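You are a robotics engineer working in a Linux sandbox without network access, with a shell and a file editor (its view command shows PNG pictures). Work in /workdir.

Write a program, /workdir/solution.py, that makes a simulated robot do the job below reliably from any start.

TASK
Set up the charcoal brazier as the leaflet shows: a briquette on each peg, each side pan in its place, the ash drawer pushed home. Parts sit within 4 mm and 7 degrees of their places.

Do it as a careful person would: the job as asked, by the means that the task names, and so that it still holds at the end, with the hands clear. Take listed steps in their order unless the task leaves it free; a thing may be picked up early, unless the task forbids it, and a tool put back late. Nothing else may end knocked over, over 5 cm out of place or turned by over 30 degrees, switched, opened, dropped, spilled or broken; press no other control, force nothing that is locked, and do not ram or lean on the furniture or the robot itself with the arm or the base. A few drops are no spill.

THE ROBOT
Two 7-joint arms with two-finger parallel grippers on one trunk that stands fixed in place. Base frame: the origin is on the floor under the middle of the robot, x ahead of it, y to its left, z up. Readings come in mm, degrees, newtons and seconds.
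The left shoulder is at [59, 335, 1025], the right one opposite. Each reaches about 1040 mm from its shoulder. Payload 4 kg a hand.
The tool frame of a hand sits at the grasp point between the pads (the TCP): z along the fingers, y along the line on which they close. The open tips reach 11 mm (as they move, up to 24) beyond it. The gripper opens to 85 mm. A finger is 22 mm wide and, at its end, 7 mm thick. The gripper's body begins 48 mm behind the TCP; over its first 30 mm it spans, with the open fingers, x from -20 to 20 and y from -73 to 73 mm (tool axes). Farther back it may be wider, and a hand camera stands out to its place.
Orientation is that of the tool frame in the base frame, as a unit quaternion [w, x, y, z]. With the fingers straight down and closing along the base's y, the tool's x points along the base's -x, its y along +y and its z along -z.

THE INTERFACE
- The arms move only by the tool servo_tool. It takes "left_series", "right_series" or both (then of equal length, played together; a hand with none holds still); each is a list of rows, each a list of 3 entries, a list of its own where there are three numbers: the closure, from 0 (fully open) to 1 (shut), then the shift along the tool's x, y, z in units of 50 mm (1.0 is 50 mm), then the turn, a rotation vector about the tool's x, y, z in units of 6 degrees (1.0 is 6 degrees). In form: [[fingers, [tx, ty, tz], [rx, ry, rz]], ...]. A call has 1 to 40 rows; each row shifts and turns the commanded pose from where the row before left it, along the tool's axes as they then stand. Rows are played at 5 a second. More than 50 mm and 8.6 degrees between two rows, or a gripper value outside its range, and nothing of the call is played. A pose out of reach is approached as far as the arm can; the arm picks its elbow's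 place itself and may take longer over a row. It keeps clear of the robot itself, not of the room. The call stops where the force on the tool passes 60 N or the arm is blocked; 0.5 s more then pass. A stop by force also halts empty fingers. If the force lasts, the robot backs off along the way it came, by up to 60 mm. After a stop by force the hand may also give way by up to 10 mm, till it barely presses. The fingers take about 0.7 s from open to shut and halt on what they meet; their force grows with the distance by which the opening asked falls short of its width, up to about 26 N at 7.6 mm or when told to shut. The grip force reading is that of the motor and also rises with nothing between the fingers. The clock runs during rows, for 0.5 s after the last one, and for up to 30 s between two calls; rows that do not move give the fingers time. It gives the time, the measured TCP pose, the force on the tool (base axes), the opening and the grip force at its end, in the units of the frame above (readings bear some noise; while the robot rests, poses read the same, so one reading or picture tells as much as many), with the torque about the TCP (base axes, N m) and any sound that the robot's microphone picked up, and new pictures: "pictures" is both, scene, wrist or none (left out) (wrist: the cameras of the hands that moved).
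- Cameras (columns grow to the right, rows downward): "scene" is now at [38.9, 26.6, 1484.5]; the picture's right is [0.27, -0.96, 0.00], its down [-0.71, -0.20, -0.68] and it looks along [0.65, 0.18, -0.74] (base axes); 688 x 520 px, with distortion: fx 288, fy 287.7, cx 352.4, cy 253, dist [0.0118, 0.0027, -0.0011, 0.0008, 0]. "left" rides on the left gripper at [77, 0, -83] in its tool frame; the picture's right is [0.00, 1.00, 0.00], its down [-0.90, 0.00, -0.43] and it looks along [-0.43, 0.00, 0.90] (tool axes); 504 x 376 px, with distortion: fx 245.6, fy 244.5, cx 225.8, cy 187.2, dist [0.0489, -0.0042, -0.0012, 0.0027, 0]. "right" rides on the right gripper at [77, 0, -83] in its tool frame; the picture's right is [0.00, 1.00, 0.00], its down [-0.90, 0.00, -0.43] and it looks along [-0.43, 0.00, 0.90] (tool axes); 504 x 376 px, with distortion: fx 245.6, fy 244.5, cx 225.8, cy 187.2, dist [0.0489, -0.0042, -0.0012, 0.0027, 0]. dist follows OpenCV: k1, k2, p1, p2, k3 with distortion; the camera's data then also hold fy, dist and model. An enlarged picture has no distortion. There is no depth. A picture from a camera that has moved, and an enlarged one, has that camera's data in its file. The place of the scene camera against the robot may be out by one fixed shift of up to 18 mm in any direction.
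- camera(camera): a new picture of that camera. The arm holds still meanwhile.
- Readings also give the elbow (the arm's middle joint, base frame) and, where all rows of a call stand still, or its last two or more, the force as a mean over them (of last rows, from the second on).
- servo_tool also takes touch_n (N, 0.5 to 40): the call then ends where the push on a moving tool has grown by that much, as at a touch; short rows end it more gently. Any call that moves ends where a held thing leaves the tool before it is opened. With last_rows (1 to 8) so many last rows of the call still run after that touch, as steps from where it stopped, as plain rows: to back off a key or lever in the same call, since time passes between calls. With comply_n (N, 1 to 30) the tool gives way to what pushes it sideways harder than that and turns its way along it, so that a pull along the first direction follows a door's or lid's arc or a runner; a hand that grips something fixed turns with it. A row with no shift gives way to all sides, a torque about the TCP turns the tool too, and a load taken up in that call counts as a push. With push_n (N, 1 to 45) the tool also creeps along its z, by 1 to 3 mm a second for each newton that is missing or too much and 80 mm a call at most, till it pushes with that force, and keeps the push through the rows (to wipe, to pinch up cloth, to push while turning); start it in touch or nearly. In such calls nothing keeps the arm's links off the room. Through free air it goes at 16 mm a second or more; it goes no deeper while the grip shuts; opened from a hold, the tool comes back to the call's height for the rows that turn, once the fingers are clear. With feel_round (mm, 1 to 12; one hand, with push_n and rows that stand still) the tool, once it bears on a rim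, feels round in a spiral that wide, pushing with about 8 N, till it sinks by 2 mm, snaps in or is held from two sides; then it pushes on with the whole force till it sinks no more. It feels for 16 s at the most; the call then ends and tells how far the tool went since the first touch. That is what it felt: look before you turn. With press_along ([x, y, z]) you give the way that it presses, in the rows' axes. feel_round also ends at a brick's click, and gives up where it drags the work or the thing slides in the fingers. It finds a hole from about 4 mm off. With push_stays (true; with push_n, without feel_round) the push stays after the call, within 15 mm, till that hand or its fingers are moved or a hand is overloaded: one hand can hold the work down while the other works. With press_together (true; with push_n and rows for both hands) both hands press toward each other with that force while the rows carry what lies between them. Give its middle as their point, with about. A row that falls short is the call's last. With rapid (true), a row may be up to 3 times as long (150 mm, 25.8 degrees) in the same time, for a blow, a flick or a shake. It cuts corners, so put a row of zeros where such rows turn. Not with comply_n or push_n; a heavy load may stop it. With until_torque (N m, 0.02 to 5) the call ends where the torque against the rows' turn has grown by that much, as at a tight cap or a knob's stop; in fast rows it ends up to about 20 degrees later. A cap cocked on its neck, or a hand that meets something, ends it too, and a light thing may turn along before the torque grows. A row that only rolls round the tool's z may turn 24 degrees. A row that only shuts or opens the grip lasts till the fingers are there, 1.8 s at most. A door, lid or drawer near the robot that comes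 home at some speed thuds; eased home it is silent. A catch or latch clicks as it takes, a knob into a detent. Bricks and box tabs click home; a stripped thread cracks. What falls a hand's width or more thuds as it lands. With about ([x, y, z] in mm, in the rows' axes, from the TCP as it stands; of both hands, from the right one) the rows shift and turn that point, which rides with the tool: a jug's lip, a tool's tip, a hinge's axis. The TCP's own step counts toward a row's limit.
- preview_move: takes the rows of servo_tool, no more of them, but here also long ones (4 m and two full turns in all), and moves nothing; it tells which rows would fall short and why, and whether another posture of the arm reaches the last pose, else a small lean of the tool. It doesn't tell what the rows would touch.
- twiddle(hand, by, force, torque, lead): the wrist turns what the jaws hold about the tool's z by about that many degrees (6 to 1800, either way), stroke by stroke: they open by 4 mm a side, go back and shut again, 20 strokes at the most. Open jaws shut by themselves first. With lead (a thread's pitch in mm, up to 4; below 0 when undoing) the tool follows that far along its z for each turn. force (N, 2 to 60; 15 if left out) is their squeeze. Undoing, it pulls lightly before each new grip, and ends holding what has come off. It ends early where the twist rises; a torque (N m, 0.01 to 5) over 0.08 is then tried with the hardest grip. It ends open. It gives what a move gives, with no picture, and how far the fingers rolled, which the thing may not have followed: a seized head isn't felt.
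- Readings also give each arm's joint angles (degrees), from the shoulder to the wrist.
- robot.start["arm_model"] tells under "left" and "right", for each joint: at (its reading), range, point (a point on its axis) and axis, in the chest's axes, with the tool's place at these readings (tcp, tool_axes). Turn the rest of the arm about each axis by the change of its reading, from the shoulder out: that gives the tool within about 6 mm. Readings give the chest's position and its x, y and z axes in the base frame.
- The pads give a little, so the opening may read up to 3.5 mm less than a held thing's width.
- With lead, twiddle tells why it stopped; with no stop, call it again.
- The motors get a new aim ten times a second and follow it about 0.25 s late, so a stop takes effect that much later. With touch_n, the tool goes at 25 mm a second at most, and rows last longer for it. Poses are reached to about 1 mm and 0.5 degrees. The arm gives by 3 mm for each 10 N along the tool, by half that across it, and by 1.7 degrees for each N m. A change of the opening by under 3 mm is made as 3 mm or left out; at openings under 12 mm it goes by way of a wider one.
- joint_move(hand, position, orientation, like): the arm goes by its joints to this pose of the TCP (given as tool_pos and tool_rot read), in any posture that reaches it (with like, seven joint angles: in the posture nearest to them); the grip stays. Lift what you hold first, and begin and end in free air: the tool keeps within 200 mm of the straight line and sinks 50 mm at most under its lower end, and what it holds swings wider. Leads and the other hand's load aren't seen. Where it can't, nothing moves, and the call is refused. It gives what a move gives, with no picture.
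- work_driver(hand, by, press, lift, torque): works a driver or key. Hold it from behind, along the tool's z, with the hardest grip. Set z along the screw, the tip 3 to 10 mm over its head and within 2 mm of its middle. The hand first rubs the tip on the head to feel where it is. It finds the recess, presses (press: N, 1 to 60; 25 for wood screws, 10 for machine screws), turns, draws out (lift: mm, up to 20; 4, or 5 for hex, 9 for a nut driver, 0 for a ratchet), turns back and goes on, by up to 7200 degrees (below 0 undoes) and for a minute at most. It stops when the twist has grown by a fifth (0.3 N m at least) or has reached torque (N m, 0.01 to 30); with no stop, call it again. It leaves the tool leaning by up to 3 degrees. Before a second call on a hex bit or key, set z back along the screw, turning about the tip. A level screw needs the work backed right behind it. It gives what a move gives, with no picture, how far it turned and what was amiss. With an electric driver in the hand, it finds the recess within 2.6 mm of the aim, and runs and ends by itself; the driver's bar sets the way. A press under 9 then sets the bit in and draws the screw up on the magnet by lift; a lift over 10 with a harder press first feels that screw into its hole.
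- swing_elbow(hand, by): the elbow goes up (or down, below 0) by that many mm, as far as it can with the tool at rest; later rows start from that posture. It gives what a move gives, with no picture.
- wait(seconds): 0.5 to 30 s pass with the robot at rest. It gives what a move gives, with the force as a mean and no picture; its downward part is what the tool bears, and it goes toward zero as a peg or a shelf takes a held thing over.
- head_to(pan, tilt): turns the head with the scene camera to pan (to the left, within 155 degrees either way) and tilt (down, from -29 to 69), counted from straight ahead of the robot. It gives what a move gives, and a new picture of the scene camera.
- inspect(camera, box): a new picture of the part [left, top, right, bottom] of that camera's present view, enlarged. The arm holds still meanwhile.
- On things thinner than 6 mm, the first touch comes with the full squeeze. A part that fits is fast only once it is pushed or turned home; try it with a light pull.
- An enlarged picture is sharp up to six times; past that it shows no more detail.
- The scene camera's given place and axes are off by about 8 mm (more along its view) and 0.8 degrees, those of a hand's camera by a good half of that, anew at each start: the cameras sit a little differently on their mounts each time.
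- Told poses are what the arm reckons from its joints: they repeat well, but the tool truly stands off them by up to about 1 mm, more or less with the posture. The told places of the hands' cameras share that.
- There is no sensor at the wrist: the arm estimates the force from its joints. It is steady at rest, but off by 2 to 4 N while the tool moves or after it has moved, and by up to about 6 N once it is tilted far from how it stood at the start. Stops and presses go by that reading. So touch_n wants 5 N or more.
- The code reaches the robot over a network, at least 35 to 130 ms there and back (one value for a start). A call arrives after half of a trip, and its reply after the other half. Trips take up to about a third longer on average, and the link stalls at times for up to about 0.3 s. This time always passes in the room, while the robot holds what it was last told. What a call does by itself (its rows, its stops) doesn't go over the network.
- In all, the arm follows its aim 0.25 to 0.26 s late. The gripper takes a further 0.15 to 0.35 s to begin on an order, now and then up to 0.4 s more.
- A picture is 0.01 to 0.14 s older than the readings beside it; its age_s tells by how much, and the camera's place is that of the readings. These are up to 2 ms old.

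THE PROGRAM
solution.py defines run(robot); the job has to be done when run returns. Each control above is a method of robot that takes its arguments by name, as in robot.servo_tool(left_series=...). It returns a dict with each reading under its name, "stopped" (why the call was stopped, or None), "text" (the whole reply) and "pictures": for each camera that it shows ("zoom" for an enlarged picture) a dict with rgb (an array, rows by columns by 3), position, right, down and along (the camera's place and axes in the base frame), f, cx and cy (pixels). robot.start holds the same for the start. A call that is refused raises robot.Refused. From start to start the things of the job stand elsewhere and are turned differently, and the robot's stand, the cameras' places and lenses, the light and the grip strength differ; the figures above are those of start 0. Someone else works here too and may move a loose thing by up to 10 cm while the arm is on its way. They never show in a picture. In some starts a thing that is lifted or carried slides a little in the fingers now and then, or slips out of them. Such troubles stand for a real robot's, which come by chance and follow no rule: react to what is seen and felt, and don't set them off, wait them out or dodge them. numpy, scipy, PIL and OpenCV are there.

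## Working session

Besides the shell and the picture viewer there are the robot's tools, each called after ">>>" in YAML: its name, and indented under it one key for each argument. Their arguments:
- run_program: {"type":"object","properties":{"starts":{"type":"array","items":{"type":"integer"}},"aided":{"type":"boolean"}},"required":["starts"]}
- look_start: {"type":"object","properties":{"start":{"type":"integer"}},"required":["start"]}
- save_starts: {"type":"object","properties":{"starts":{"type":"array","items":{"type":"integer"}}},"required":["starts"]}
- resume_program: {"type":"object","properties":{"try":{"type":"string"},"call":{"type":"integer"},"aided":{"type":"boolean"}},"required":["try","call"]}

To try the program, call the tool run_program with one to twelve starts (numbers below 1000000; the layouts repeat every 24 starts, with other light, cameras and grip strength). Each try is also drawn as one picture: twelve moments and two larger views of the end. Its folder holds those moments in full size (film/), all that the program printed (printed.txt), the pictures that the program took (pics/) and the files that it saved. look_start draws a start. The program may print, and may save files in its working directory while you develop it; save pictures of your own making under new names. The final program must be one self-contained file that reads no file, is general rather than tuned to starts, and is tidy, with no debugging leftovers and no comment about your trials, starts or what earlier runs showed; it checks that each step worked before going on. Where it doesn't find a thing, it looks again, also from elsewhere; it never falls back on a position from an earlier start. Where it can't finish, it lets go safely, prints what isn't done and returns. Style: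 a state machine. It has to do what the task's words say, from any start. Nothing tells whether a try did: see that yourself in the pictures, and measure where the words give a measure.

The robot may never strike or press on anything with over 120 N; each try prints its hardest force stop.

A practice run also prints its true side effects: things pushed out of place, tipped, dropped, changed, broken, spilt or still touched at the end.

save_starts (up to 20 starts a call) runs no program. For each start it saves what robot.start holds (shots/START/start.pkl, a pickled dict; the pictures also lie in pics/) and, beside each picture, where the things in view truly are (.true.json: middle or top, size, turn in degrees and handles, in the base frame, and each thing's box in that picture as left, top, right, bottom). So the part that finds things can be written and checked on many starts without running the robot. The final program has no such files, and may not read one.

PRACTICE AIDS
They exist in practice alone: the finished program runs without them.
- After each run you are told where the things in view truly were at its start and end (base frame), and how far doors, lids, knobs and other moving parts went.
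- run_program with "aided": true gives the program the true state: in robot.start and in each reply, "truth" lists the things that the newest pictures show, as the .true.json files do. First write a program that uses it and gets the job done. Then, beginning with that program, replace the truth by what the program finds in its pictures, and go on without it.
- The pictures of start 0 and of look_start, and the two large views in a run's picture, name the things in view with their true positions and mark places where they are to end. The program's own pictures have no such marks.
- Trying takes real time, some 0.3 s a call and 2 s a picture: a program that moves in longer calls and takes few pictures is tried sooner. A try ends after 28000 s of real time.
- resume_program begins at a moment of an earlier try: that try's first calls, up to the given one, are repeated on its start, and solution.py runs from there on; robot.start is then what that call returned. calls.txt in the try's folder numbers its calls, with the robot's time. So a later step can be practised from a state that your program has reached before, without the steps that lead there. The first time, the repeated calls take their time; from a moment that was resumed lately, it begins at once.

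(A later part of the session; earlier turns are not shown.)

```bash
cd /workdir && wc -l src/*.py && cat src/1_geometry.py src/2_parts.py
```

```text
  246 src/1_geometry.py
  149 src/2_parts.py
  455 src/3_vision.py
  214 src/4_planning.py
  132 src/5_motion.py
  491 src/6_job.py
 1687 total
"""Set up the charcoal brazier as its leaflet shows.

The leaflet's order is: fire grate, six briquettes, kimchi and corn pans, chilli and garlic pans,
grill plate, ash drawer. Each part is found with the hand cameras by fitting its shape to the
pictures, carried to its seat (by way of the table where one grip cannot do it) and checked there.

Lengths are in mm and angles in degrees. A pose is a 4 x 4 matrix, in the base frame unless said
otherwise; most helpers also take stacks of poses.
"""
from collections import namedtuple
from functools import lru_cache
from itertools import product

import cv2
import numpy as np
from numpy.linalg import inv, norm
from scipy.spatial.transform import Rotation


# ------------------------------------------------------------------------------------------ poses

def unit(v):
    return v / np.maximum(norm(v, axis=-1, keepdims=True), 1e-9)


def dot(a, b):
    return (a * b).sum(-1)


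def pose(shift=(0, 0, 0), turn=(0, 0, 0)):
    """The pose of a shift and a rotation vector."""
    shift, turn = np.broadcast_arrays(np.asarray(shift, float), np.asarray(turn, float))
    T = np.zeros(shift.shape[:-1] + (4, 4))
    rotation = Rotation.from_rotvec(np.radians(turn.reshape(-1, 3)))
    T[..., :3, :3] = rotation.as_matrix().reshape(T[..., :3, :3].shape)
    T[..., :3, 3] = shift
    T[..., 3, 3] = 1
    return T


X, Y, Z = np.eye(3)
FINGERS_DOWN = pose(turn=180 * X)


def spin(angle):
    return pose(turn=np.multiply.outer(angle, Z))


def raised(T, height):
    return pose(np.multiply.outer(height, Z)) @ T


def backed(tool, distance):
    """The tool drawn back along its fingers."""
    return tool @ pose(np.multiply.outer(distance, -Z))


def apply(T, points):
    return points @ np.swapaxes(T[..., :3, :3], -1, -2) + (T[:3, 3] if T.ndim == 2 else T[..., None, :3, 3])


def rotvec(T):
    return Rotation.from_matrix(T[..., :3, :3]).as_rotvec(degrees=True)


def between(A, B):
    """Shift and rotation vector that lead from A to B, in A's axes."""
    step = inv(A) @ B
    return np.r_[step[:3, 3], rotvec(step)]


def angle_of(a, b):
    return np.degrees(np.arccos(np.clip(dot(unit(a), unit(b)), -1, 1)))


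def bearing(v):
    return np.degrees(np.arctan2(v[..., 1], v[..., 0]))


def swing(a, b):
    """The rotation vector of the shortest turn from direction a to direction b."""
    return unit(np.cross(a, b)) * angle_of(a, b)


def arc(radius, z=0.0, start=0, end=360, count=12):
    a = np.radians(np.linspace(start, end, count, endpoint=end - start < 360))
    return np.c_[radius * np.cos(a), radius * np.sin(a), np.full(count, z)]


def lattice(*axes):
    return np.array(list(product(*axes)), float)


# ------------------------------------------------------------------------------------------- hand

OPEN = 85.0
LENS = np.array([77.0, 0.0, -83.0])
LENS_AXIS = unit(np.array([-0.43, 0.0, 0.90]))


def fingertip(gap):
    """How far the tips reach beyond the TCP at this opening."""
    return np.sqrt(57.5 ** 2 - (gap / 2 - 5.7) ** 2) - 33


@lru_cache(maxsize=None)
def hand_balls(gap):
    """The hand as balls (x, y, z, radius) in the tool frame."""
    pad, tip = gap / 2, fingertip(gap)
    joints = np.array([[pad + 7.5, tip - 44.5], [pad + 25.5, tip - 51], [62, -63 - gap * 0.28], [13, -77]])
    finger = [lattice((-11, 0, 11), (pad, pad + 7), [tip], [0]),
              lattice((-7.5, 0, 7.5), [pad + 3.5], tip - np.arange(3.5, 18, 4.5), [3.7]),
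              lattice((-5, 5), [pad + 6], tip - np.arange(22, 42, 6), [6.3])]
    for a, b, sides, count in ((0, 1, (-6, 6), 3), (1, 2, (-3, 3), 5), (0, 3, (-12, 0, 12), 6)):
        finger += [lattice(sides, [y], [z], [8.5]) for y, z in np.linspace(joints[a], joints[b], count)]
    finger = np.vstack(finger)
    body = [lattice([0], (-22, 0, 22), [-84], [24]), lattice([0], [0], (-115, -140, -170), [41]),
            lattice([0], [0], (-205, -240, -275, -310), [50]), lattice([58], (-28, 0, 28), [-168], [27]),
            [[79, 0, -104, 26], [-38, 0, -106, 30]]]
    return np.vstack([finger, finger * [1, -1, 1, 1]] + body)


def grip_at(point, heading, tilt, width, past):
    """The tool with its pads on a point and its tips `past` beyond it.

    The camera stands toward the heading, and the fingers lean that way by the tilt.
    """
    return pose(point) @ spin(heading) @ pose(turn=-tilt * Y) @ FINGERS_DOWN @ pose((past - fingertip(width)) * Z)


# ----------------------------------------------------------------------------------------- solids

def polygon_distance(corners, points):
    """Signed distance of plane points from a polygon."""
    side = np.roll(corners, -1, 0) - corners
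    x, y = points[:, :1] - corners[:, 0], points[:, 1:] - corners[:, 1]
    t = np.clip((x * side[:, 0] + y * side[:, 1]) / dot(side, side), 0, 1)
    distance = np.hypot(x - t * side[:, 0], y - t * side[:, 1]).min(1)
    crossing = ((y < 0) != (y < side[:, 1])) & ((x * side[:, 1] < y * side[:, 0]) == (side[:, 1] > 0))
    return np.where(crossing.sum(1) % 2, -distance, distance)


def intersected(a, b):
    return np.where((a > 0) & (b > 0), np.hypot(a, b), np.maximum(a, b))


class Turned:
    """A profile of (radius, z) corners swept round z, by `half` degrees either way from x."""

    def __init__(self, profile, steps, at=np.eye(4), half=180):
        self.profile, self.at, self.half = np.array(profile, float), at, half
        m, rings = len(profile), steps + (half < 180)
        self.vertices = apply(at, np.stack([arc(r, z, -half, half, rings) for r, z in profile], 1).reshape(-1, 3))
        self.faces = [[i * m + j, (i + 1) % rings * m + j, (i + 1) % rings * m + (j + 1) % m, i * m + (j + 1) % m]
                      for i in range(steps) for j in range(m)]
        if half < 180:
            self.faces += [list(range(m)), list(range(rings * m - 1, steps * m - 1, -1))]

    def distance(self, points):
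        p = apply(inv(self.at), points)
        r = np.hypot(p[:, 0], p[:, 1])
        distance = polygon_distance(self.profile, np.c_[r, p[:, 2]])
        if self.half < 180:
            return intersected(distance, r * np.sin(np.radians(np.minimum(abs(bearing(p)) - self.half, 90))))
        return distance


class Extruded:
    """A convex outline drawn up from one height to another."""

    def __init__(self, outline, low, high, at=np.eye(4)):
        self.outline, self.low, self.high, self.at = np.array(outline, float), low, high, at
        n = len(outline)
        self.vertices = apply(at, np.array([[x, y, z] for z in (low, high) for x, y in outline], float))
        self.faces = [[i, (i + 1) % n, n + (i + 1) % n, n + i] for i in range(n)]
        self.faces += [list(range(n - 1, -1, -1)), list(range(n, 2 * n))]

    def distance(self, points):
        p = apply(inv(self.at), points)
        return intersected(polygon_distance(self.outline, p[:, :2]),
                           np.maximum(self.low - p[:, 2], p[:, 2] - self.high))


def block(x0, x1, y0, y1, z0, z1, at=np.eye(4)):
    return Extruded([(x0, y0), (x1, y0), (x1, y1), (x0, y1)], z0, z1, at)


class Shape:
    """A rigid thing: its solids, the edges that a camera can see, and the ways to grip it.

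    `lines` are marks on its surface, as (from, to, surface normal). `period` is the turn about z
    after which it looks the same. `grips` are (tool pose, width between the pads, cost).
    """

    SPREAD = 12  # the jaws open this much wider than what they take

    def __init__(self, solids, spacing, period=360, lines=(), grips=()):
        self.solids, self.period = solids, period
        self.vertices = np.vstack([solid.vertices for solid in solids])
        self.centre = (self.vertices.min(0) + self.vertices.max(0)) / 2
        self.radius = norm(self.vertices - self.centre, axis=1).max()
        self.triangles = np.array([solid.vertices[[face[0], face[i], face[i + 1]]] for solid in solids
                                   for face in solid.faces for i in range(1, len(face) - 1)])
        edges = [edge for solid in solids for edge in self.edges(solid)]
        edges += [(a, b, normal, normal, True) for a, b, normal in lines]
        samples = [np.r_[a + t * (b - a), unit(b - a), left, right, sharp] for a, b, left, right, sharp in edges
                   for count in [max(1, round(norm(b - a) / spacing))] for t in (np.arange(count) + 0.5) / count]
        self.points, self.tangents, self.left, self.right, sharp = np.split(np.array(samples), [3, 6, 9, 12], 1)
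        self.sharp = sharp[:, 0] > 0
        sparse = np.unique(np.floor(self.points / 14), axis=0, return_index=True)[1]
        self.skin = np.c_[self.points[sparse], np.zeros(len(sparse))]
        self.grips = Grips(*map(np.array, zip(*[grip for grip in grips if self.admits(*grip[:2])]))) if grips else None

    @staticmethod
    def edges(solid):
        """A solid's edges as (from, to, normals of the two faces, whether it is a crease)."""
        normals = {}
        for face in solid.faces:
            corners = solid.vertices[face]
            normal = unit(np.cross(corners, np.roll(corners, -1, 0)).sum(0).round(6))
            for pair in zip(face, face[1:] + face[:1]):
                normals.setdefault(tuple(sorted(pair)), []).append(normal)
        for pair, (left, right) in normals.items():
            a, b = solid.vertices[list(pair)]
            if norm(b - a) > 0.5 and min(norm(left), norm(right)) > 0.5 and left @ right < 0.9999:
                yield a, b, left, right, left @ right < 0.8

    def distance(self, points, within):
        """Distance of points (in the shape's frame) from it; infinite where it is well over `within`."""
        distance = np.full(len(points), np.inf)
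        for solid in self.solids:
            outside = np.maximum(solid.vertices.min(0) - points, points - solid.vertices.max(0)).max(1)
            near = np.flatnonzero(outside < within)
            if len(near):
                distance[near] = np.minimum(distance[near], solid.distance(points[near]))
        return distance

    def admits(self, tool, width):
        """Whether the open hand gets to this grip without touching the shape."""
        balls = hand_balls(round(width + self.SPREAD))
        points = apply(backed(tool, [0, 12, 24]), balls[:, :3]).reshape(-1, 3)
        radii = np.tile(balls[:, 3], 3)
        return (self.distance(points, radii + 3) - radii).min() > 1.5


Grips = namedtuple("Grips", "tools widths costs")


# ------------------------------------------------------------------------------------------ parts

def lean_cost(tilt):
    """Upright fingers are best, and a camera over the hand is better than one under it."""
    return (tilt / 45) ** 2 * (1 if tilt > 0 else 1.6)


def brazier_shape():
    """The ash drawer's slot opens toward -x."""
    trough = Turned([(82, 78), (131.4, 78), (131.4, 105.8), (127.7, 105.8), (127.7, 84), (82, 84)], 72)
    bowl = Turned([(42, 50), (82, 50), (82, 108), (76, 108), (76, 64), (64.5, 64), (61, 60), (61, 56), (42, 56)], 60)
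    dividers = [block(82, 127.7, -1, 1, 84, 97, spin(angle)) for angle in (45, 135, 225, 315)]
    housing = [block(-116, 75, -60, 60, 4, 12), block(-116, 75, -60, -45, 12, 50), block(-116, 75, 45, 60, 12, 50),
               block(-116, -60, -45, 45, 44, 50)]
    return Shape([trough, bowl] + dividers + housing, 4)


def grate_shape():
    disc = Turned([(0, 0), (58.5, 0), (59.9, 1.5), (59.9, 8), (0, 8)], 60)
    post = Turned([(0, 8), (6.9, 8), (6.9, 42.8), (5.7, 44), (0, 44)], 20)
    pegs = [Turned([(0, 8), (3.6, 8), (3.6, 16), (1.7, 20), (0, 20)], 12, pose(foot)) for foot in arc(41, count=6)]
    ribs = [(*apply(spin(angle), lattice((22, 52), [side], [8.3])), Z)
            for angle in range(30, 360, 60) for side in (-1.5, 1.5)]
    grips = [(grip_at((0, 0, 32), heading, tilt, 14, 11), 14, lean_cost(tilt))
             for heading in range(0, 360, 15) for tilt in (0, 10, 20, 30, 40, 50, 60)]
    return Shape([disc, post] + pegs, 2.5, 60, ribs, grips)


def plate_shape():
    dome = [(81, 10), (52, 19.5), (27, 24.8), (10, 26.5)]
    body = Turned([(0, 0), (72, 0), (72, 6), (81, 6)] + dome + [(0, 26.5)], 60)
    knob = Turned([(0, 26.5), (9.8, 26.5), (9.8, 47.2), (8, 49), (0, 49)], 20)
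    slots = [(*apply(spin(angle), np.array([[a, side, za], [b, side, zb]])), Z) for angle in range(0, 360, 15)
             for side in (-0.9, 0.9) for a, za, b, zb in ((28, 25, 52, 20), (52, 20, 70, 14.2))]
    grips = [(grip_at((0, 0, 39 + tilt / 25), heading, tilt, 20, 9), 20, lean_cost(tilt))
             for heading in range(0, 360, 15) for tilt in (0, 15, 30, 42, 54, 62, 69, 75)]
    return Shape([body, knob], 4, 15, slots, grips)


def briquette_shape():
    """Upright, with flats toward +x and -x.

    Grips aside of the middle let the fingers in between two neighbours; low ones stand a lying briquette up.
    """
    bore = [(a, b, normal) for z, normal in ((36, Z), (0, -Z)) for rim in [arc(5.3, z, count=18)]
            for a, b in zip(rim, np.roll(rim, 1, 0))]
    flats, corners = range(30, 360, 60), range(0, 360, 60)
    grips = [(spin(heading) @ grip_at((aside, 0, 25 - abs(tilt) / 20), 0, tilt, 32, 9), 32,
              lean_cost(tilt) + abs(aside) / 12) for heading in flats for aside in (-9, 0, 9)
             for tilt in (-40, -30, -20, -10, 0, 6, 12, 20, 30, 40, 50, 60, 68)]
    grips += [(grip_at((0, 0, 20), heading, tilt, width, 5), width, lean_cost(tilt) + width / 5 - 4.5)
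              for headings, width in ((flats, 32), (corners, 37)) for heading in headings for tilt in range(-70, 71, 10)]
    return Shape([Extruded(arc(18.4, 0, 30, 390, 6)[:, :2], 0, 36)], 2, 60, bore, grips)


PAN_CENTRE = pose(-93.4 * X)


def pan_shape():
    """A quarter ring that bulges toward +x; the pads take its two curved walls."""
    body = Turned([(87.3, 0), (122.3, 0), (125.2, 6), (124.4, 34), (85.2, 34), (84.4, 6)], 36, PAN_CENTRE, 43)
    grips = [(PAN_CENTRE @ spin(along) @ grip_at((104.8, 0, 42 - depth - 8), heading, tilt, 42, 0), 42,
              lean_cost(tilt) * 1.5 + (along / 35) ** 2 + cost)
             for along in (-32, -24, -12, 0, 12, 24, 32) for heading in (90, 270)
             for tilt in (-30, -20, -10, 0, 10, 20, 28, 36, 45, 55) for depth, cost in ((15, 0), (11, 0.6))]
    return Shape([body], 3, grips=grips)


def drawer_shape():
    """The handle is toward -x. It is taken by the handle, or pinched by a wall."""
    wall = [(-64, -42), (96.5, -42), (97, -40), (-64, -40)]
    corner = [(96.5, -42), (104, -37.5), (102, -36.5), (97, -40)]
    outlines = [wall, corner] + [[(x, -y) for x, y in reversed(outline)] for outline in (wall, corner)]
    solids = [Extruded(outline, 0, 28) for outline in outlines]
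    solids += [block(102, 104, -37.5, 37.5, 0, 28), block(-65, 103, -41, 41, 1, 2), block(-68, -64, -48, 48, 0, 35),
               block(-104, -68, -7.5, 7.5, 8.5, 27.5)]
    tilts = (-50, -40, -30, -20, -10, 0, 10, 20, 30, 40, 50, 60)
    holds = [((-87, 0, 19), 0, 16, 0), ((-95, 0, 19), 0, 16, 0.5), ((103, 0, 20), 90, 2, 2)]
    holds += [((x, y, 20), 0, 2, 1) for x in (-30, 10) for y in (-41, 41)]
    holds += [((-66, y, 27), 90, 6, 2) for y in (-25, 25)]
    grips = [(grip_at(point, heading + side, tilt, width, 10 - abs(tilt) / 15), width, lean_cost(tilt) / 2 + cost)
             for point, heading, width, cost in holds for side in (0, 180) for tilt in tilts]
    return Shape(solids, 4, grips=grips)


def leaflet_shape():
    """A stand that leans back toward +x from the foot of its face."""
    return Shape([Extruded([(0, 0), (190, 0), (97, 265)], -210, 210, pose(turn=90 * X))], 10)


def drawer_pushes():
    """Tool poses, in the drawer's frame, with an edge of the shut fingertips at the handle's end."""
    pushes = [(pose((-104, 0, 18), roll * X) @ grip_at((0, 0, 0), side, tilt * sign, 0, 0) @ pose(-11 * sign * X), 0,
               (roll / 60) ** 2 + ((tilt - 35) / 40) ** 2)
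              for roll in (-70, -60, -50, -35, -20, 0, 20, 35, 50, 60, 70) for tilt in (0, 5, 10, 15, 20, 30, 40, 50)
              for side, sign in ((0, 1), (180, -1))]
    return Grips(*map(np.array, zip(*pushes)))


BRAZIER, GRATE, PLATE, BRIQUETTE = brazier_shape(), grate_shape(), plate_shape(), briquette_shape()
PAN, DRAWER, LEAFLET, PUSHES = pan_shape(), drawer_shape(), leaflet_shape(), drawer_pushes()
END_OVER_END = pose(36 * Z, 180 * X)  # a briquette is the same either way up

# Seats in the brazier's frame, but a briquette's in the grate's.
GRATE_SEAT = pose(56 * Z)
PEG_SEATS = spin(np.arange(0, 360, 60)) @ pose((41, 0, 8), 30 * Z)
PAN_SEATS = {food: spin(angle) @ pose(84 * Z) @ inv(PAN_CENTRE)
             for food, angle in (("kimchi", 0), ("corn", -90), ("chilli", 180), ("garlic", 90))}
PLATE_SEAT = pose(102 * Z)
DRAWER_SEAT = pose((-52, 0, 12))
DRAWER_FRONT = np.array([-80.0, 0, 20])  # amid what shows of the drawer when it is home
DRAWER_TRAVEL = 168
DRAWER_HELD = 127  # no farther out than this, the slot holds the drawer
BOARD = 8  # thickness of the boards that the parts may lie on


class Thing:
    """Something on the table; its pose is None while it is not known."""

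    def __init__(self, name, shape, seat=None, colour=None):
        self.name, self.shape, self.seat, self.colour = name, shape, seat, colour
        self.pose = None
        self.seated = False
        self.setbacks = 0

    @property
    def centre(self):
        return apply(self.pose, self.shape.centre)

    @property
    def foot(self):
        return apply(self.pose, self.shape.vertices)[:, 2].min()


def clearance(balls, poses, things, floor):
    """How far balls, given in the frame of each of the poses, keep from the things and the floor."""
    points = apply(poses, balls[:, :3])
    radii = np.broadcast_to(balls[:, 3], points.shape[:-1]).ravel()
    flat = points.reshape(-1, 3)
    distance = flat[:, 2] - floor
    for thing in things:
        offset = flat - thing.centre
        near = np.flatnonzero(np.einsum("ij,ij->i", offset, offset) < (thing.shape.radius + radii + 25) ** 2)
        if len(near):
            local = apply(inv(thing.pose), flat[near])
            distance[near] = np.minimum(distance[near], thing.shape.distance(local, radii[near] + 25))
    return (distance - radii).reshape(points.shape[:-1]).min(-1)
```

```bash
cd /workdir && cat src/3_vision.py
```

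```text
# ----------------------------------------------------------------------------------------- vision

# Colours are ranges of log brightness, log red/green and log green/blue, counted from the table's wood.
COLOURS = {
    "wood": ((-0.6, 0.3), (-0.06, 0.08), (-0.1, 0.1)),
    "board": ((-0.2, 0.6), (-0.36, -0.22), (-0.55, -0.33)),
    "white": ((0.2, 1.2), (-0.4, -0.18), (-0.55, -0.22)),
    "steel": ((-0.7, 1.0), (-0.42, -0.18), (-0.65, -0.35)),
    "dark": ((-3.0, -0.45), (-0.42, -0.12), (-0.65, -0.3)),
    "charcoal": ((-3.0, -0.45), (-0.45, -0.28), (-0.7, -0.48)),
    "rust": ((-1.8, 0.3), (0.1, 0.7), (-0.1, 0.7)),
    "brass": ((-1.0, 0.4), (-0.2, 0.12), (0.22, 1.2)),
    "yellow": ((-0.3, 0.6), (-0.32, -0.08), (0.12, 1.3)),
    "red": ((-0.9, 0.2), (0.33, 1.2), (-0.2, 0.7)),
    "green": ((-1.2, 0.1), (-1.2, -0.5), (0.1, 1.2)),
}
COLOUR_SLACK = np.array([0.15, 0.06, 0.08], np.float32)
FAINT = 0.035  # the log contrast per pixel of an edge that is just visible

# Seen from above, a shape has its colour at the core points, not at those around, and edges at its rim's height.
Look = namedtuple("Look", "core around rim")
LOOKS = {
    BRAZIER: Look(np.vstack([arc(r, 106, count=24) for r in (95, 120)]),
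                  np.vstack([arc(r, 106, count=24) for r in (70, 150)]), 106),
    GRATE: Look(np.vstack([arc(r, 8, count=r // 3) for r in (15, 35, 52)]), arc(72, 8, count=24), 8),
    PLATE: Look(np.vstack([arc(r, 10, count=r // 3) for r in (25, 50, 72)]), arc(95, 10, count=24), 10),
    BRIQUETTE: Look(np.vstack([arc(r, 20, count=r) for r in (4, 11)]), arc(30, 20, count=18), 36),
    PAN: Look(apply(PAN_CENTRE, np.vstack([arc(r, 34, -39, 39, 14) for r in (93, 105, 117)])),
              apply(PAN_CENTRE, np.vstack([arc(r, 34, -50, 50, 14) for r in (75, 135)]
                                          + [arc(r, 34, -50, 50, 2) for r in (90, 100, 110, 120)])), 34),
    DRAWER: Look(lattice(range(-50, 100, 20), (-30, 0, 30), [28]), lattice((-110, 125), (-30, 30), [28]), 28),
    LEAFLET: Look(lattice((15, 60), range(-190, 191, 38), [0]), lattice((-15, -50), range(-190, 191, 38), [0]), 0),
}


def signs_of(shape, colour):
    """What to look for in overhead maps: (layer, weight, points[, edge directions])."""
    core, around, height = LOOKS[shape]
    rim = shape.sharp & (abs(shape.points[:, 2] - height) < 2.5) & (abs(shape.tangents[:, 2]) < 0.1)
    share = {DRAWER: 0.25, BRIQUETTE: 1, LEAFLET: 1}.get(shape, 0.7)
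    signs = [(colour, share, core), (colour, -share * (0 if shape is DRAWER else 0.8), around)]
    if shape is DRAWER:
        signs += [("dark", 0.2, lattice((-95, -86, -77), (-3, 3), [28]))]
    if shape is LEAFLET:
        signs = [(name, weight / 2, points) for name, weight, points in signs]
        signs += [(colour, 0.5, lattice((45, 65), range(-190, 191, 38), [150]))]
    return signs + [("edges", 1.5 * (1 - share), shape.points[rim], shape.tangents[rim])] * (share < 1)


def blurred(image, sigma):
    return cv2.GaussianBlur(image, (0, 0), sigma)


def edge_field(image):
    """For each pixel a vector at twice the angle of its edge's normal, of length 1 at a clear edge."""
    gx, gy = (cv2.Sobel(image, cv2.CV_32F, *order, scale=1 / 8) for order in ((1, 0), (0, 1)))
    xx, yy = dot(gx, gx), dot(gy, gy)
    return np.dstack([xx - yy, 2 * dot(gx, gy)]) / (xx + yy + FAINT ** 2)[..., None]


def edge_code(tangents):
    """What the edge field reads on a clear edge that runs along these plane directions."""
    x, y = np.moveaxis(unit(tangents), -1, 0)
    return np.stack([y * y - x * x, -2 * x * y], -1)


def hidden(eye, points, triangles):
    """Which points lie behind one of the triangles, seen from the eye."""
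    a, b, c = np.moveaxis(triangles - eye, 1, 0)
    volume = dot(a, np.cross(b, c))
    a, b, c, volume = (values[volume < -1e-6] for values in (a, b, c, volume))
    u, v, w = (unit(points - eye) @ np.cross(p, q).T for p, q in ((a, b), (b, c), (c, a)))
    distance = norm(points - eye, axis=1, keepdims=True) - 0.8
    return ((u < 0) & (v < 0) & (w < 0) & (volume > (u + v + w) * distance)).any(1)


class Camera:
    """How a camera truly sits against its told pose, and how it renders the table's wood."""

    def __init__(self, name):
        self.name = name
        self.mount, self.doubt = np.eye(4), 12
        self.wood = np.array([4.6, 0.46, 0.65], np.float32)

    def balance(self, views):
        tones = np.vstack([view.tones[::3, ::3].reshape(-1, 3) for view in views])
        for width in (1.5, 1, 0.7, 0.5):
            near = (abs(tones - self.wood) < width * np.array([0.4, 0.08, 0.1])).all(1)
            if near.sum() > 100:
                self.wood = np.median(tones[near], 0)


class View:
    """A picture, freed of distortion, with the camera that took it."""

    def __init__(self, picture, camera, tool=None, gap=OPEN):
        self.camera = camera
        self.told = pose(picture["position"])
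        self.told[:3, :3] = Rotation.from_matrix(np.c_[picture["right"], picture["down"], picture["along"]]).as_matrix()
        self.lens = np.array([[picture["f"], 0, picture["cx"]], [0, picture.get("fy", picture["f"]), picture["cy"]], Z])
        self.size = picture["rgb"].shape[1::-1]
        source = cv2.initUndistortRectifyMap(self.lens, np.array(picture.get("dist", np.zeros(5)), float), None,
                                             self.lens, self.size, cv2.CV_32FC1)
        self.rgb = rgb = cv2.remap(blurred(picture["rgb"].astype(np.float32), 0.6), *source, cv2.INTER_LINEAR)
        self.image = np.log(rgb + 10)
        red, green, blue = cv2.split(np.log(rgb + 4))
        self.tones = np.dstack([(red + green + blue) / 3, red - green, green - blue])
        self.clear = cv2.remap(np.ones(rgb.shape[:2], np.float32), *source, cv2.INTER_LINEAR).astype(np.uint8)
        self.clear = cv2.erode(self.clear, np.ones((5, 5)), borderValue=0)
        if tool is not None:
            balls = hand_balls(round(gap))
            for centre, radius in zip(apply(inv(self.pose) @ tool, balls[:, :3]), balls[:, 3] + camera.doubt):
                if centre[2] > radius + 10:
                    middle = tuple(int(value) for value in self.pixels(centre).round())
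                    cv2.circle(self.clear, middle, int(self.lens[0, 0] * radius / centre[2]), 0, -1)
        self.layers = {}

    @property
    def pose(self):
        return self.told @ self.camera.mount

    def pixels(self, points):
        """Where points in the camera's frame lie in the picture."""
        return points[..., :2] / np.maximum(points[..., 2:], 1) * self.lens.diagonal()[:2] + self.lens[:2, 2]

    def read(self, layer, pixels):
        """A layer's values at the pixels, and whether these are in clear view."""
        u, v = np.moveaxis(np.clip(pixels + 0.5, 0, np.subtract(self.size, 1)).astype(int), -1, 0)
        return layer[v, u], self.clear[v, u]

    def colour(self, name):
        """How well each pixel has this colour, from 0 to 1."""
        if name not in self.layers:
            low, high = np.transpose(COLOURS[name]).astype(np.float32) + self.camera.wood
            excess = np.maximum(np.maximum(low - self.tones, self.tones - high), 0) / COLOUR_SLACK
            self.layers[name] = np.exp(-dot(excess, excess))
        return self.layers[name]

    def edges(self, sigma):
        if sigma not in self.layers:
            self.layers[sigma] = blurred(edge_field(self.image) * self.clear[..., None], sigma)
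        return self.layers[sigma]

    def outline(self, shape, poses, samples):
        """Pixels and picture directions of a shape's edge samples, and which of them the shape shows."""
        local = inv(self.pose) @ poses
        points = apply(local, shape.points[samples])
        tangents = shape.tangents[samples] @ np.swapaxes(local[..., :3, :3], -1, -2)
        along = tangents[..., :2] - tangents[..., 2:] * points[..., :2] / np.maximum(points[..., 2:], 1)
        sight = inv(local)[..., None, :3, 3] - shape.points[samples]
        left, right = dot(sight, shape.left[samples]) > 0, dot(sight, shape.right[samples]) > 0
        return self.pixels(points), along, (left != right) | (left & shape.sharp[samples])

    def unhidden(self, shape, at, things, samples):
        """Those of a shape's samples that neither it nor one of the things covers."""
        eye, centre = self.pose[:3, 3], apply(at, shape.centre)
        points = apply(at, shape.points[samples])
        free = ~(hidden(eye, points, apply(at, shape.triangles)) & self.outline(shape, at, samples)[2])
        for thing in things:
            share = np.clip((thing.centre - eye) @ (centre - eye) / norm(centre - eye) ** 2, 0, 1)
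            if norm(eye + share * (centre - eye) - thing.centre) < thing.shape.radius + shape.radius:
                free &= ~hidden(eye, points, apply(thing.pose, thing.shape.triangles))
        return samples[free]

    def match(self, shape, at, things, reach):
        """The picture's edges next to a shape's visible samples: samples, pixels, normals and strengths."""
        pixels, _, shown = self.outline(shape, at, slice(None))
        samples = np.flatnonzero(shown & (self.read(self.clear, pixels)[1] > 0))
        samples = self.unhidden(shape, at, things, samples[::len(samples) // 700 + 1])
        if not len(samples):
            return samples, np.zeros((0, 2)), np.zeros((0, 2)), np.zeros(0)
        pixels, along, _ = self.outline(shape, at, samples)
        along = unit(along)
        normals = along @ [[0, 1], [-1, 0]]
        steps = np.arange(-reach - 1, reach + 1.1, 0.5)
        lines = [pixels[:, None] + side * along[:, None] + steps[:, None] * normals[:, None] for side in (-1.5, 0, 1.5)]
        profile = sum(cv2.remap(self.rgb, line.astype(np.float32), None, cv2.INTER_LINEAR,
                                borderMode=cv2.BORDER_REPLICATE) for line in lines) / 3
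        slope = norm(profile[:, 2:] - profile[:, :-2], axis=2)
        before, here, after, steps = slope[:, :-2], slope[:, 1:-1], slope[:, 2:], steps[2:-2]
        contrast = (here >= before) * (here > after) * here / (profile[:, 2:-2].mean(2) + 10)
        best = (np.minimum(contrast, 0.25) ** 0.7 * np.exp(-1.4 * (steps / reach) ** 2)).argmax(1)
        before, here, after, contrast = (values[np.arange(len(best)), best] for values in (before, here, after, contrast))
        offsets = steps[best] + (contrast > 0) * 0.25 * (before - after) / np.minimum(before - 2 * here + after, -1e-6)
        strengths = contrast ** 2 / (contrast ** 2 + FAINT ** 2)
        return samples, pixels + offsets[:, None] * normals, normals, strengths


# A fit's quality is the share of its edges that the pictures bear out; `seen` is the share in view.
Fit = namedtuple("Fit", "pose quality seen")
CONVINCING = 0.48  # the least quality that is believed


def adjust(shape, views, place, spread, things=(), reaches=(4, 2.5, 2, 1.5)):
    """Parameters, each within about its spread of zero, that put a shape's edges on those of the pictures.

    `place(x, view)` is the shape's pose for the parameters x, as that view's camera has to see it.
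    """
    x, nudges = np.zeros(len(spread)), np.vstack([np.zeros(len(spread)), np.eye(len(spread)) * 0.01])
    for reach in reaches:
        matches = [view.match(shape, place(x, view), things, reach) for view in views]
        strengths = np.concatenate([match[3] for match in matches])
        weights = strengths * 120 / max(len(strengths) / len(views), 60)
        for _ in range(3):
            misses = np.concatenate([
                dot(view.pixels(apply(inv(view.pose) @ place(x + nudges, view), shape.points[samples])) - found, normals)
                for view, (samples, found, normals, _) in zip(views, matches)], 1)
            slopes = (misses[1:] - misses[0]) / 0.01
            pull = slopes * weights / (1 + (misses[0] / max(reach / 5, 0.4)) ** 2) / len(spread) * 6 / 4
            x = x - np.linalg.solve(pull @ slopes.T + np.diag(spread ** -2.0), pull @ misses[0] + x / spread ** 2)
    close = (strengths / (1 + (misses[0] / 0.8) ** 4)).sum() / (len(strengths) + 8)
    found, possible = sum(agreement(shape, place(x, view), view, match[0], 0.6) for view, match in zip(views, matches))
    quality = np.sqrt(close * max(found, 0) / (possible + 8))
    shown = sum(view.outline(shape, place(x, view), slice(None))[2].sum() for view in views)
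    return x, quality, len(strengths) / min(shown, 700 * len(views))


def moved(start, pivot, x):
    """A pose shifted by x[:3] and turned by x[3:], both about and along the pivot's axes."""
    return pivot @ pose(x[..., :3], x[..., 3:6]) @ inv(pivot) @ start


def fit(shape, start, views, spread, things=(), pivot=None, reaches=(4, 2.5, 2, 1.5)):
    pivot = pose(apply(start, shape.centre)) if pivot is None else pivot
    x, quality, seen = adjust(shape, views, lambda x, _: moved(start, pivot, x), np.array(spread, float), things, reaches)
    return Fit(moved(start, pivot, x), quality, seen)


def agreement(shape, poses, view, samples, sigma):
    """How much of the shape's edges the view shows at each of the poses, and how much it could show."""
    pixels, along, shown = view.outline(shape, poses, samples)
    field, clear = view.read(view.edges(sigma), pixels)
    weights = np.minimum(norm(along, axis=-1), 1) * shown * clear
    return np.array([(dot(field, edge_code(along)) * weights).sum(-1), weights.sum(-1)])


def hunt(shape, starts, views, spread, things=(), pivot=None, colour=None, caution=0):
    """The pose, within about the spread of one of the starts, that agrees best with the views.

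    With caution, a pose has to agree the better the farther it is from the first start.
    """
    random = np.random.default_rng(0)
    pivot = pose(apply(starts[0], shape.centre)) if pivot is None else pivot
    some = random.permutation(len(shape.points))[:900]
    if shape is BRIQUETTE:
        samples = [some[:220]] * len(views)
    else:
        samples = [view.unhidden(shape, starts[0], things, some[view.outline(shape, starts[0], some)[2]])[:220]
                   for view in views]
    poses = starts
    for sigma, scale in ((2.5, 1), (2.5, 0.5), (1.5, 0.3), (1.5, 0.2), (0.8, 0.12), (0.8, 0.07)):
        count = 900 if scale == 1 else 300
        steps = random.normal(size=(count, 6)) * spread * scale
        poses = np.concatenate([poses, moved(poses[np.arange(count) % len(poses)], pivot, steps)])
        found, possible = sum(agreement(shape, poses, view, chosen, sigma) for view, chosen in zip(views, samples))
        scores = found / (possible + 0.15 * possible.max() + 1)
        if colour:
            cores = apply(poses, LOOKS[shape].core)
            values, clear = np.concatenate([view.read(view.colour(colour), view.pixels(apply(inv(view.pose), cores)))
                                            for view in views], -1)
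            scores += 0.3 * (values * clear).sum(-1) / (clear.sum(-1) + 1)
        if caution:
            steps = inv(pivot) @ poses @ inv(starts[0]) @ pivot
            scores -= caution * norm(np.c_[steps[:, :3, 3], rotvec(steps)] / spread, axis=1) ** 2
        poses = poses[np.argsort(-scores)[:int(40 * scale) + 3]]
    return poses[0]


def track(shape, start, views, spread, things, pivot=None):
    """The fit of a shape that is likely to be at the start, or within about the spread of it."""
    spread = np.array(spread, float)
    near = hunt(shape, start[None], views, spread, things, pivot, caution=0.01)
    return fit(shape, near, views, spread / 2, things, pivot, reaches=(2.5, 2, 1.5))


class Overhead:
    """Level maps of a square, in colours and edges, merged from several views."""

    def __init__(self, views, centre, half, cell):
        self.views, self.cell, self.count = views, cell, 2 * round(half / cell)
        self.corner = np.asarray(centre[:2]) - self.count * cell / 2
        self.maps = {}

    def points(self, height):
        steps = np.arange(self.count, dtype=np.float32) * self.cell
        return np.dstack(np.broadcast_arrays(steps + self.corner[0], steps[:, None] + self.corner[1], height))

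    def warp(self, view, layer, height):
        plane = np.c_[np.eye(4)[:, :2] * self.cell, np.r_[self.corner, height, 1]]
        return cv2.warpPerspective(layer, view.lens @ inv(view.pose)[:3] @ plane, (self.count, self.count),
                                   flags=cv2.INTER_LINEAR | cv2.WARP_INVERSE_MAP)

    def weight(self, view, height):
        """Near and steep views count most."""
        sight = self.points(height) - view.pose[:3, 3]
        ahead = sight @ view.pose[:3, 2] > 0
        clear = self.warp(view, view.clear.astype(np.float32), height)
        return (ahead * clear * (1000 * sight[..., 2] / dot(sight, sight)) ** 4).astype(np.float32)[..., None]

    def layer(self, name, height):
        """The map of a colour or of the edges at a height; zero where no view shows it."""
        if (name, height) not in self.maps:
            if height not in self.maps:
                weights = [self.weight(view, height) for view in self.views]
                self.maps[height] = weights / (sum(weights) + 1e-3)
            if name == "edges":
                layers = [edge_field(self.warp(view, view.image, height)) for view in self.views]
            else:
                layers = [self.warp(view, view.colour(name), height)[..., None] for view in self.views]
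            merged = blurred(sum(w * layer for w, layer in zip(self.maps[height], layers)), 1)
            self.maps[name, height] = np.atleast_3d(merged)
        return self.maps[name, height]

    def peaks(self, signs, turns, level):
        """Level poses at which the signs are borne out, with their scores, the best first."""
        best, best_turn = np.full((self.count, self.count), -1.0), np.zeros((self.count, self.count))
        for turn in turns:
            score = 0
            for name, weight, points, *tangents in signs:
                cells = (apply(spin(turn), points)[:, :2] / self.cell).round().astype(int)
                size = abs(cells).max()
                values = edge_code(apply(spin(turn), tangents[0])[:, :2]) if tangents else np.ones((len(points), 1))
                kernel = np.zeros((2 * size + 1, 2 * size + 1, values.shape[1]), np.float32)
                np.add.at(kernel, (cells[:, 1] + size, cells[:, 0] + size), values * weight / len(points))
                layer = self.layer(name, round(level + points[0, 2]))
                score = score + sum(cv2.filter2D(layer[..., k], -1, kernel[..., k], borderType=cv2.BORDER_CONSTANT)
                                    for k in range(values.shape[1]))
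            best_turn[score > best] = turn
            best = np.maximum(best, score)
        size = 2 * round(12 / self.cell) + 1
        top = (best == cv2.dilate(best, np.ones((size, size)))) & (best > 0.3)
        order = np.argsort(-best[top])
        return list(zip(best[top][order], pose(self.points(level)[top][order]) @ spin(best_turn[top][order])))


def clearest(views, point, count):
    """The views that show a point from nearest, with nothing of the hand in the way."""
    def merit(view):
        local = apply(inv(view.pose), point + arc(25, count=6))
        return view.read(view.clear, view.pixels(local))[1].mean() ** 2 * (local[0, 2] > 0) / norm(local[0])
    return [view for view in sorted(views, key=merit, reverse=True)[:count] if merit(view) > 0]


def tilt_of(T):
    return angle_of(T[..., :3, 2], Z)


def levelled(T, about):
    """The pose turned upright about one of its points."""
    return moved(T, pose(apply(T, about)), np.r_[0, 0, 0, swing(T[:3, 2], Z)])


def stances(shape, guess):
    """Sets of poses to begin a hunt from: at the guess, leaning there, and for a briquette also lying."""
    centre = apply(guess, shape.centre)
    turns = spin(np.arange(0, shape.period, 4) if shape.period < 360 else [0])
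    if shape in (BRAZIER, LEAFLET):
        return [guess[None]]
    leans = pose(turn=np.vstack([arc(8, count=6), arc(16, count=10), arc(27, count=14)]))
    leaning = (pose(centre) @ leans @ pose(-centre) @ levelled(guess, shape.centre))[:, None] @ turns[::2]
    leaning = leaning.reshape(-1, 4, 4)
    feet = [apply(T, shape.skin[:, :3])[..., 2].min(-1) for T in (guess, leaning)]
    sets = [guess @ turns, raised(leaning, feet[0] - feet[1])]
    if shape is BRIQUETTE:
        lying = (spin(np.arange(0, 180, 10)) @ pose(turn=90 * Y))[:, None] @ spin(np.array([0, 20, 40]))
        sets.append(pose(centre) @ lying.reshape(-1, 4, 4) @ pose(-shape.centre))
    return sets


def pin_down(thing, guess, views, things, slack=4):
    """The fit of a thing that stands within about `slack` of the guess, level or leaning."""
    shape = thing.shape
    lean = 1 if shape in (BRAZIER, LEAFLET) else 4
    spread = np.array([slack, slack, lean, lean, lean, min(slack, 8) * 100 / max(shape.radius, 100)])
    guesses = [guess] + [hunt(shape, starts, views, spread, things, colour=thing.colour) for starts in stances(shape, guess)]
    fits = [fit(shape, start, views, spread, things) for start in guesses]
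    best = fits[np.argmax([found.quality + 0.02 * (found is fits[0]) for found in fits])]
    if tilt_of(best.pose) > 12:
        return best
    level = fit(shape, levelled(best.pose, shape.centre), views, (2, 2, lean, 0.01, 0.01, 3), things, reaches=(3, 2, 1.5))
    return level if lean == 1 or level.quality > best.quality - 0.02 else best


def facing(views, brazier):
    """The brazier's pose, turned so that its dividers and its slot are where the views show them."""
    points = BRAZIER.points
    dividers = np.flatnonzero((points[:, 2] > 96) & (abs(dot(BRAZIER.tangents, unit(points * [1, 1, 0]))) > 0.9))
    turned = brazier @ spin(np.arange(90))
    turned = turned[sum(agreement(BRAZIER, turned, view, dividers, 1)[0] for view in views).argmax()]
    mouth = np.flatnonzero((points[:, 2] < 51) & (points[:, 0] < -85))
    return max(turned @ spin(np.arange(0, 360, 90)), key=lambda T: sum(
        agreement(BRAZIER, T, view, view.unhidden(BRAZIER, T, (), mouth), 1)[0] for view in views))


def calibrate(views, brazier, spread):
    """Find how the views' cameras sit, and return the fit of the brazier that they all show."""
    cameras = list(dict.fromkeys(view.camera for view in views))

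    def mounts(x, camera):
        part = x[..., 6 * cameras.index(camera) + 6:]
        return camera.mount @ pose(part[..., :3], part[..., 3:6])

    def place(x, view):
        return view.pose @ inv(view.told @ mounts(x, view.camera)) @ moved(brazier, brazier, x)

    spreads = np.array([10, 10, spread, 0.01, 0.01, 3] + [6, 6, 9, 0.6, 0.6, 0.6] * len(cameras))
    x, quality, seen = adjust(BRAZIER, views, place, spreads, reaches=(12, 9, 6, 4, 3, 2, 2, 1.5))
    if quality > CONVINCING:
        for camera in cameras:
            camera.mount, camera.doubt = mounts(x, camera), 3
    return Fit(moved(brazier, brazier, x), quality, seen)


class Ground:
    """Where the table top is bare wood or bare board, as gathered from all views."""

    HALF, CELL = 800, 5

    def __init__(self, centre):
        self.centre, self.table = centre[:2], centre[2]
        self.votes = 0

    def note(self, views):
        self.grid = Overhead(views, self.centre, self.HALF, self.CELL)
        self.votes += np.dstack([self.grid.layer("wood", self.table), self.grid.layer("board", self.table + BOARD)])

    def top(self):
        """Cells inside the table's edge: the hull of the wood that hangs together with that next to the brazier."""
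        wood = cv2.morphologyEx((self.votes[..., 0] > 0.6).astype(np.uint8), cv2.MORPH_OPEN, np.ones((3, 3)))
        labels = cv2.connectedComponents(wood | (self.votes[..., 1] > 0.6))[1]
        near = norm(self.grid.points(0)[..., :2] - self.centre, axis=-1) < 220
        wood &= np.isin(labels, labels[near & (wood > 0)])
        top = np.zeros_like(wood)
        if wood.any():
            cv2.fillConvexPoly(top, cv2.convexHull(cv2.findNonZero(wood)), 1)
        return cv2.erode(top, np.ones((5, 5)))

    def at(self, layer, points):
        u, v = np.moveaxis(np.clip((points[..., :2] - self.grid.corner) / self.CELL + 0.5, 0, len(layer) - 1), -1, 0)
        return layer[v.astype(int), u.astype(int)]

    def spots(self, shape, others):
        """Poses in which a shape stands on one level, clear of the others and of the table's edge."""
        inner, spots = cv2.erode(self.top(), np.ones((3, 3))), []
        sole = shape.skin[shape.skin[:, 2] < 15, :3]
        for kind, height in enumerate((self.table, self.table + BOARD)):
            bare = (self.votes[..., kind] > 0.5) & (self.votes[..., kind] > 3 * self.votes[..., 1 - kind])
            bare = cv2.erode(cv2.morphologyEx(bare * inner, cv2.MORPH_CLOSE, np.ones((3, 3))), np.ones((5, 5)))
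            places = self.grid.points(height)[::5, ::5][bare[::5, ::5] > 0]
            poses = (pose(places)[:, None] @ spin(np.arange(0, shape.period, 15))).reshape(-1, 4, 4)
            spots.append(poses[self.at(bare, apply(poses, sole)).all(1)])
        spots = np.random.default_rng(0).permutation(np.concatenate(spots))[:2500]
        return spots[clearance(shape.skin, spots, others, -np.inf) > 20] if len(spots) else spots
```

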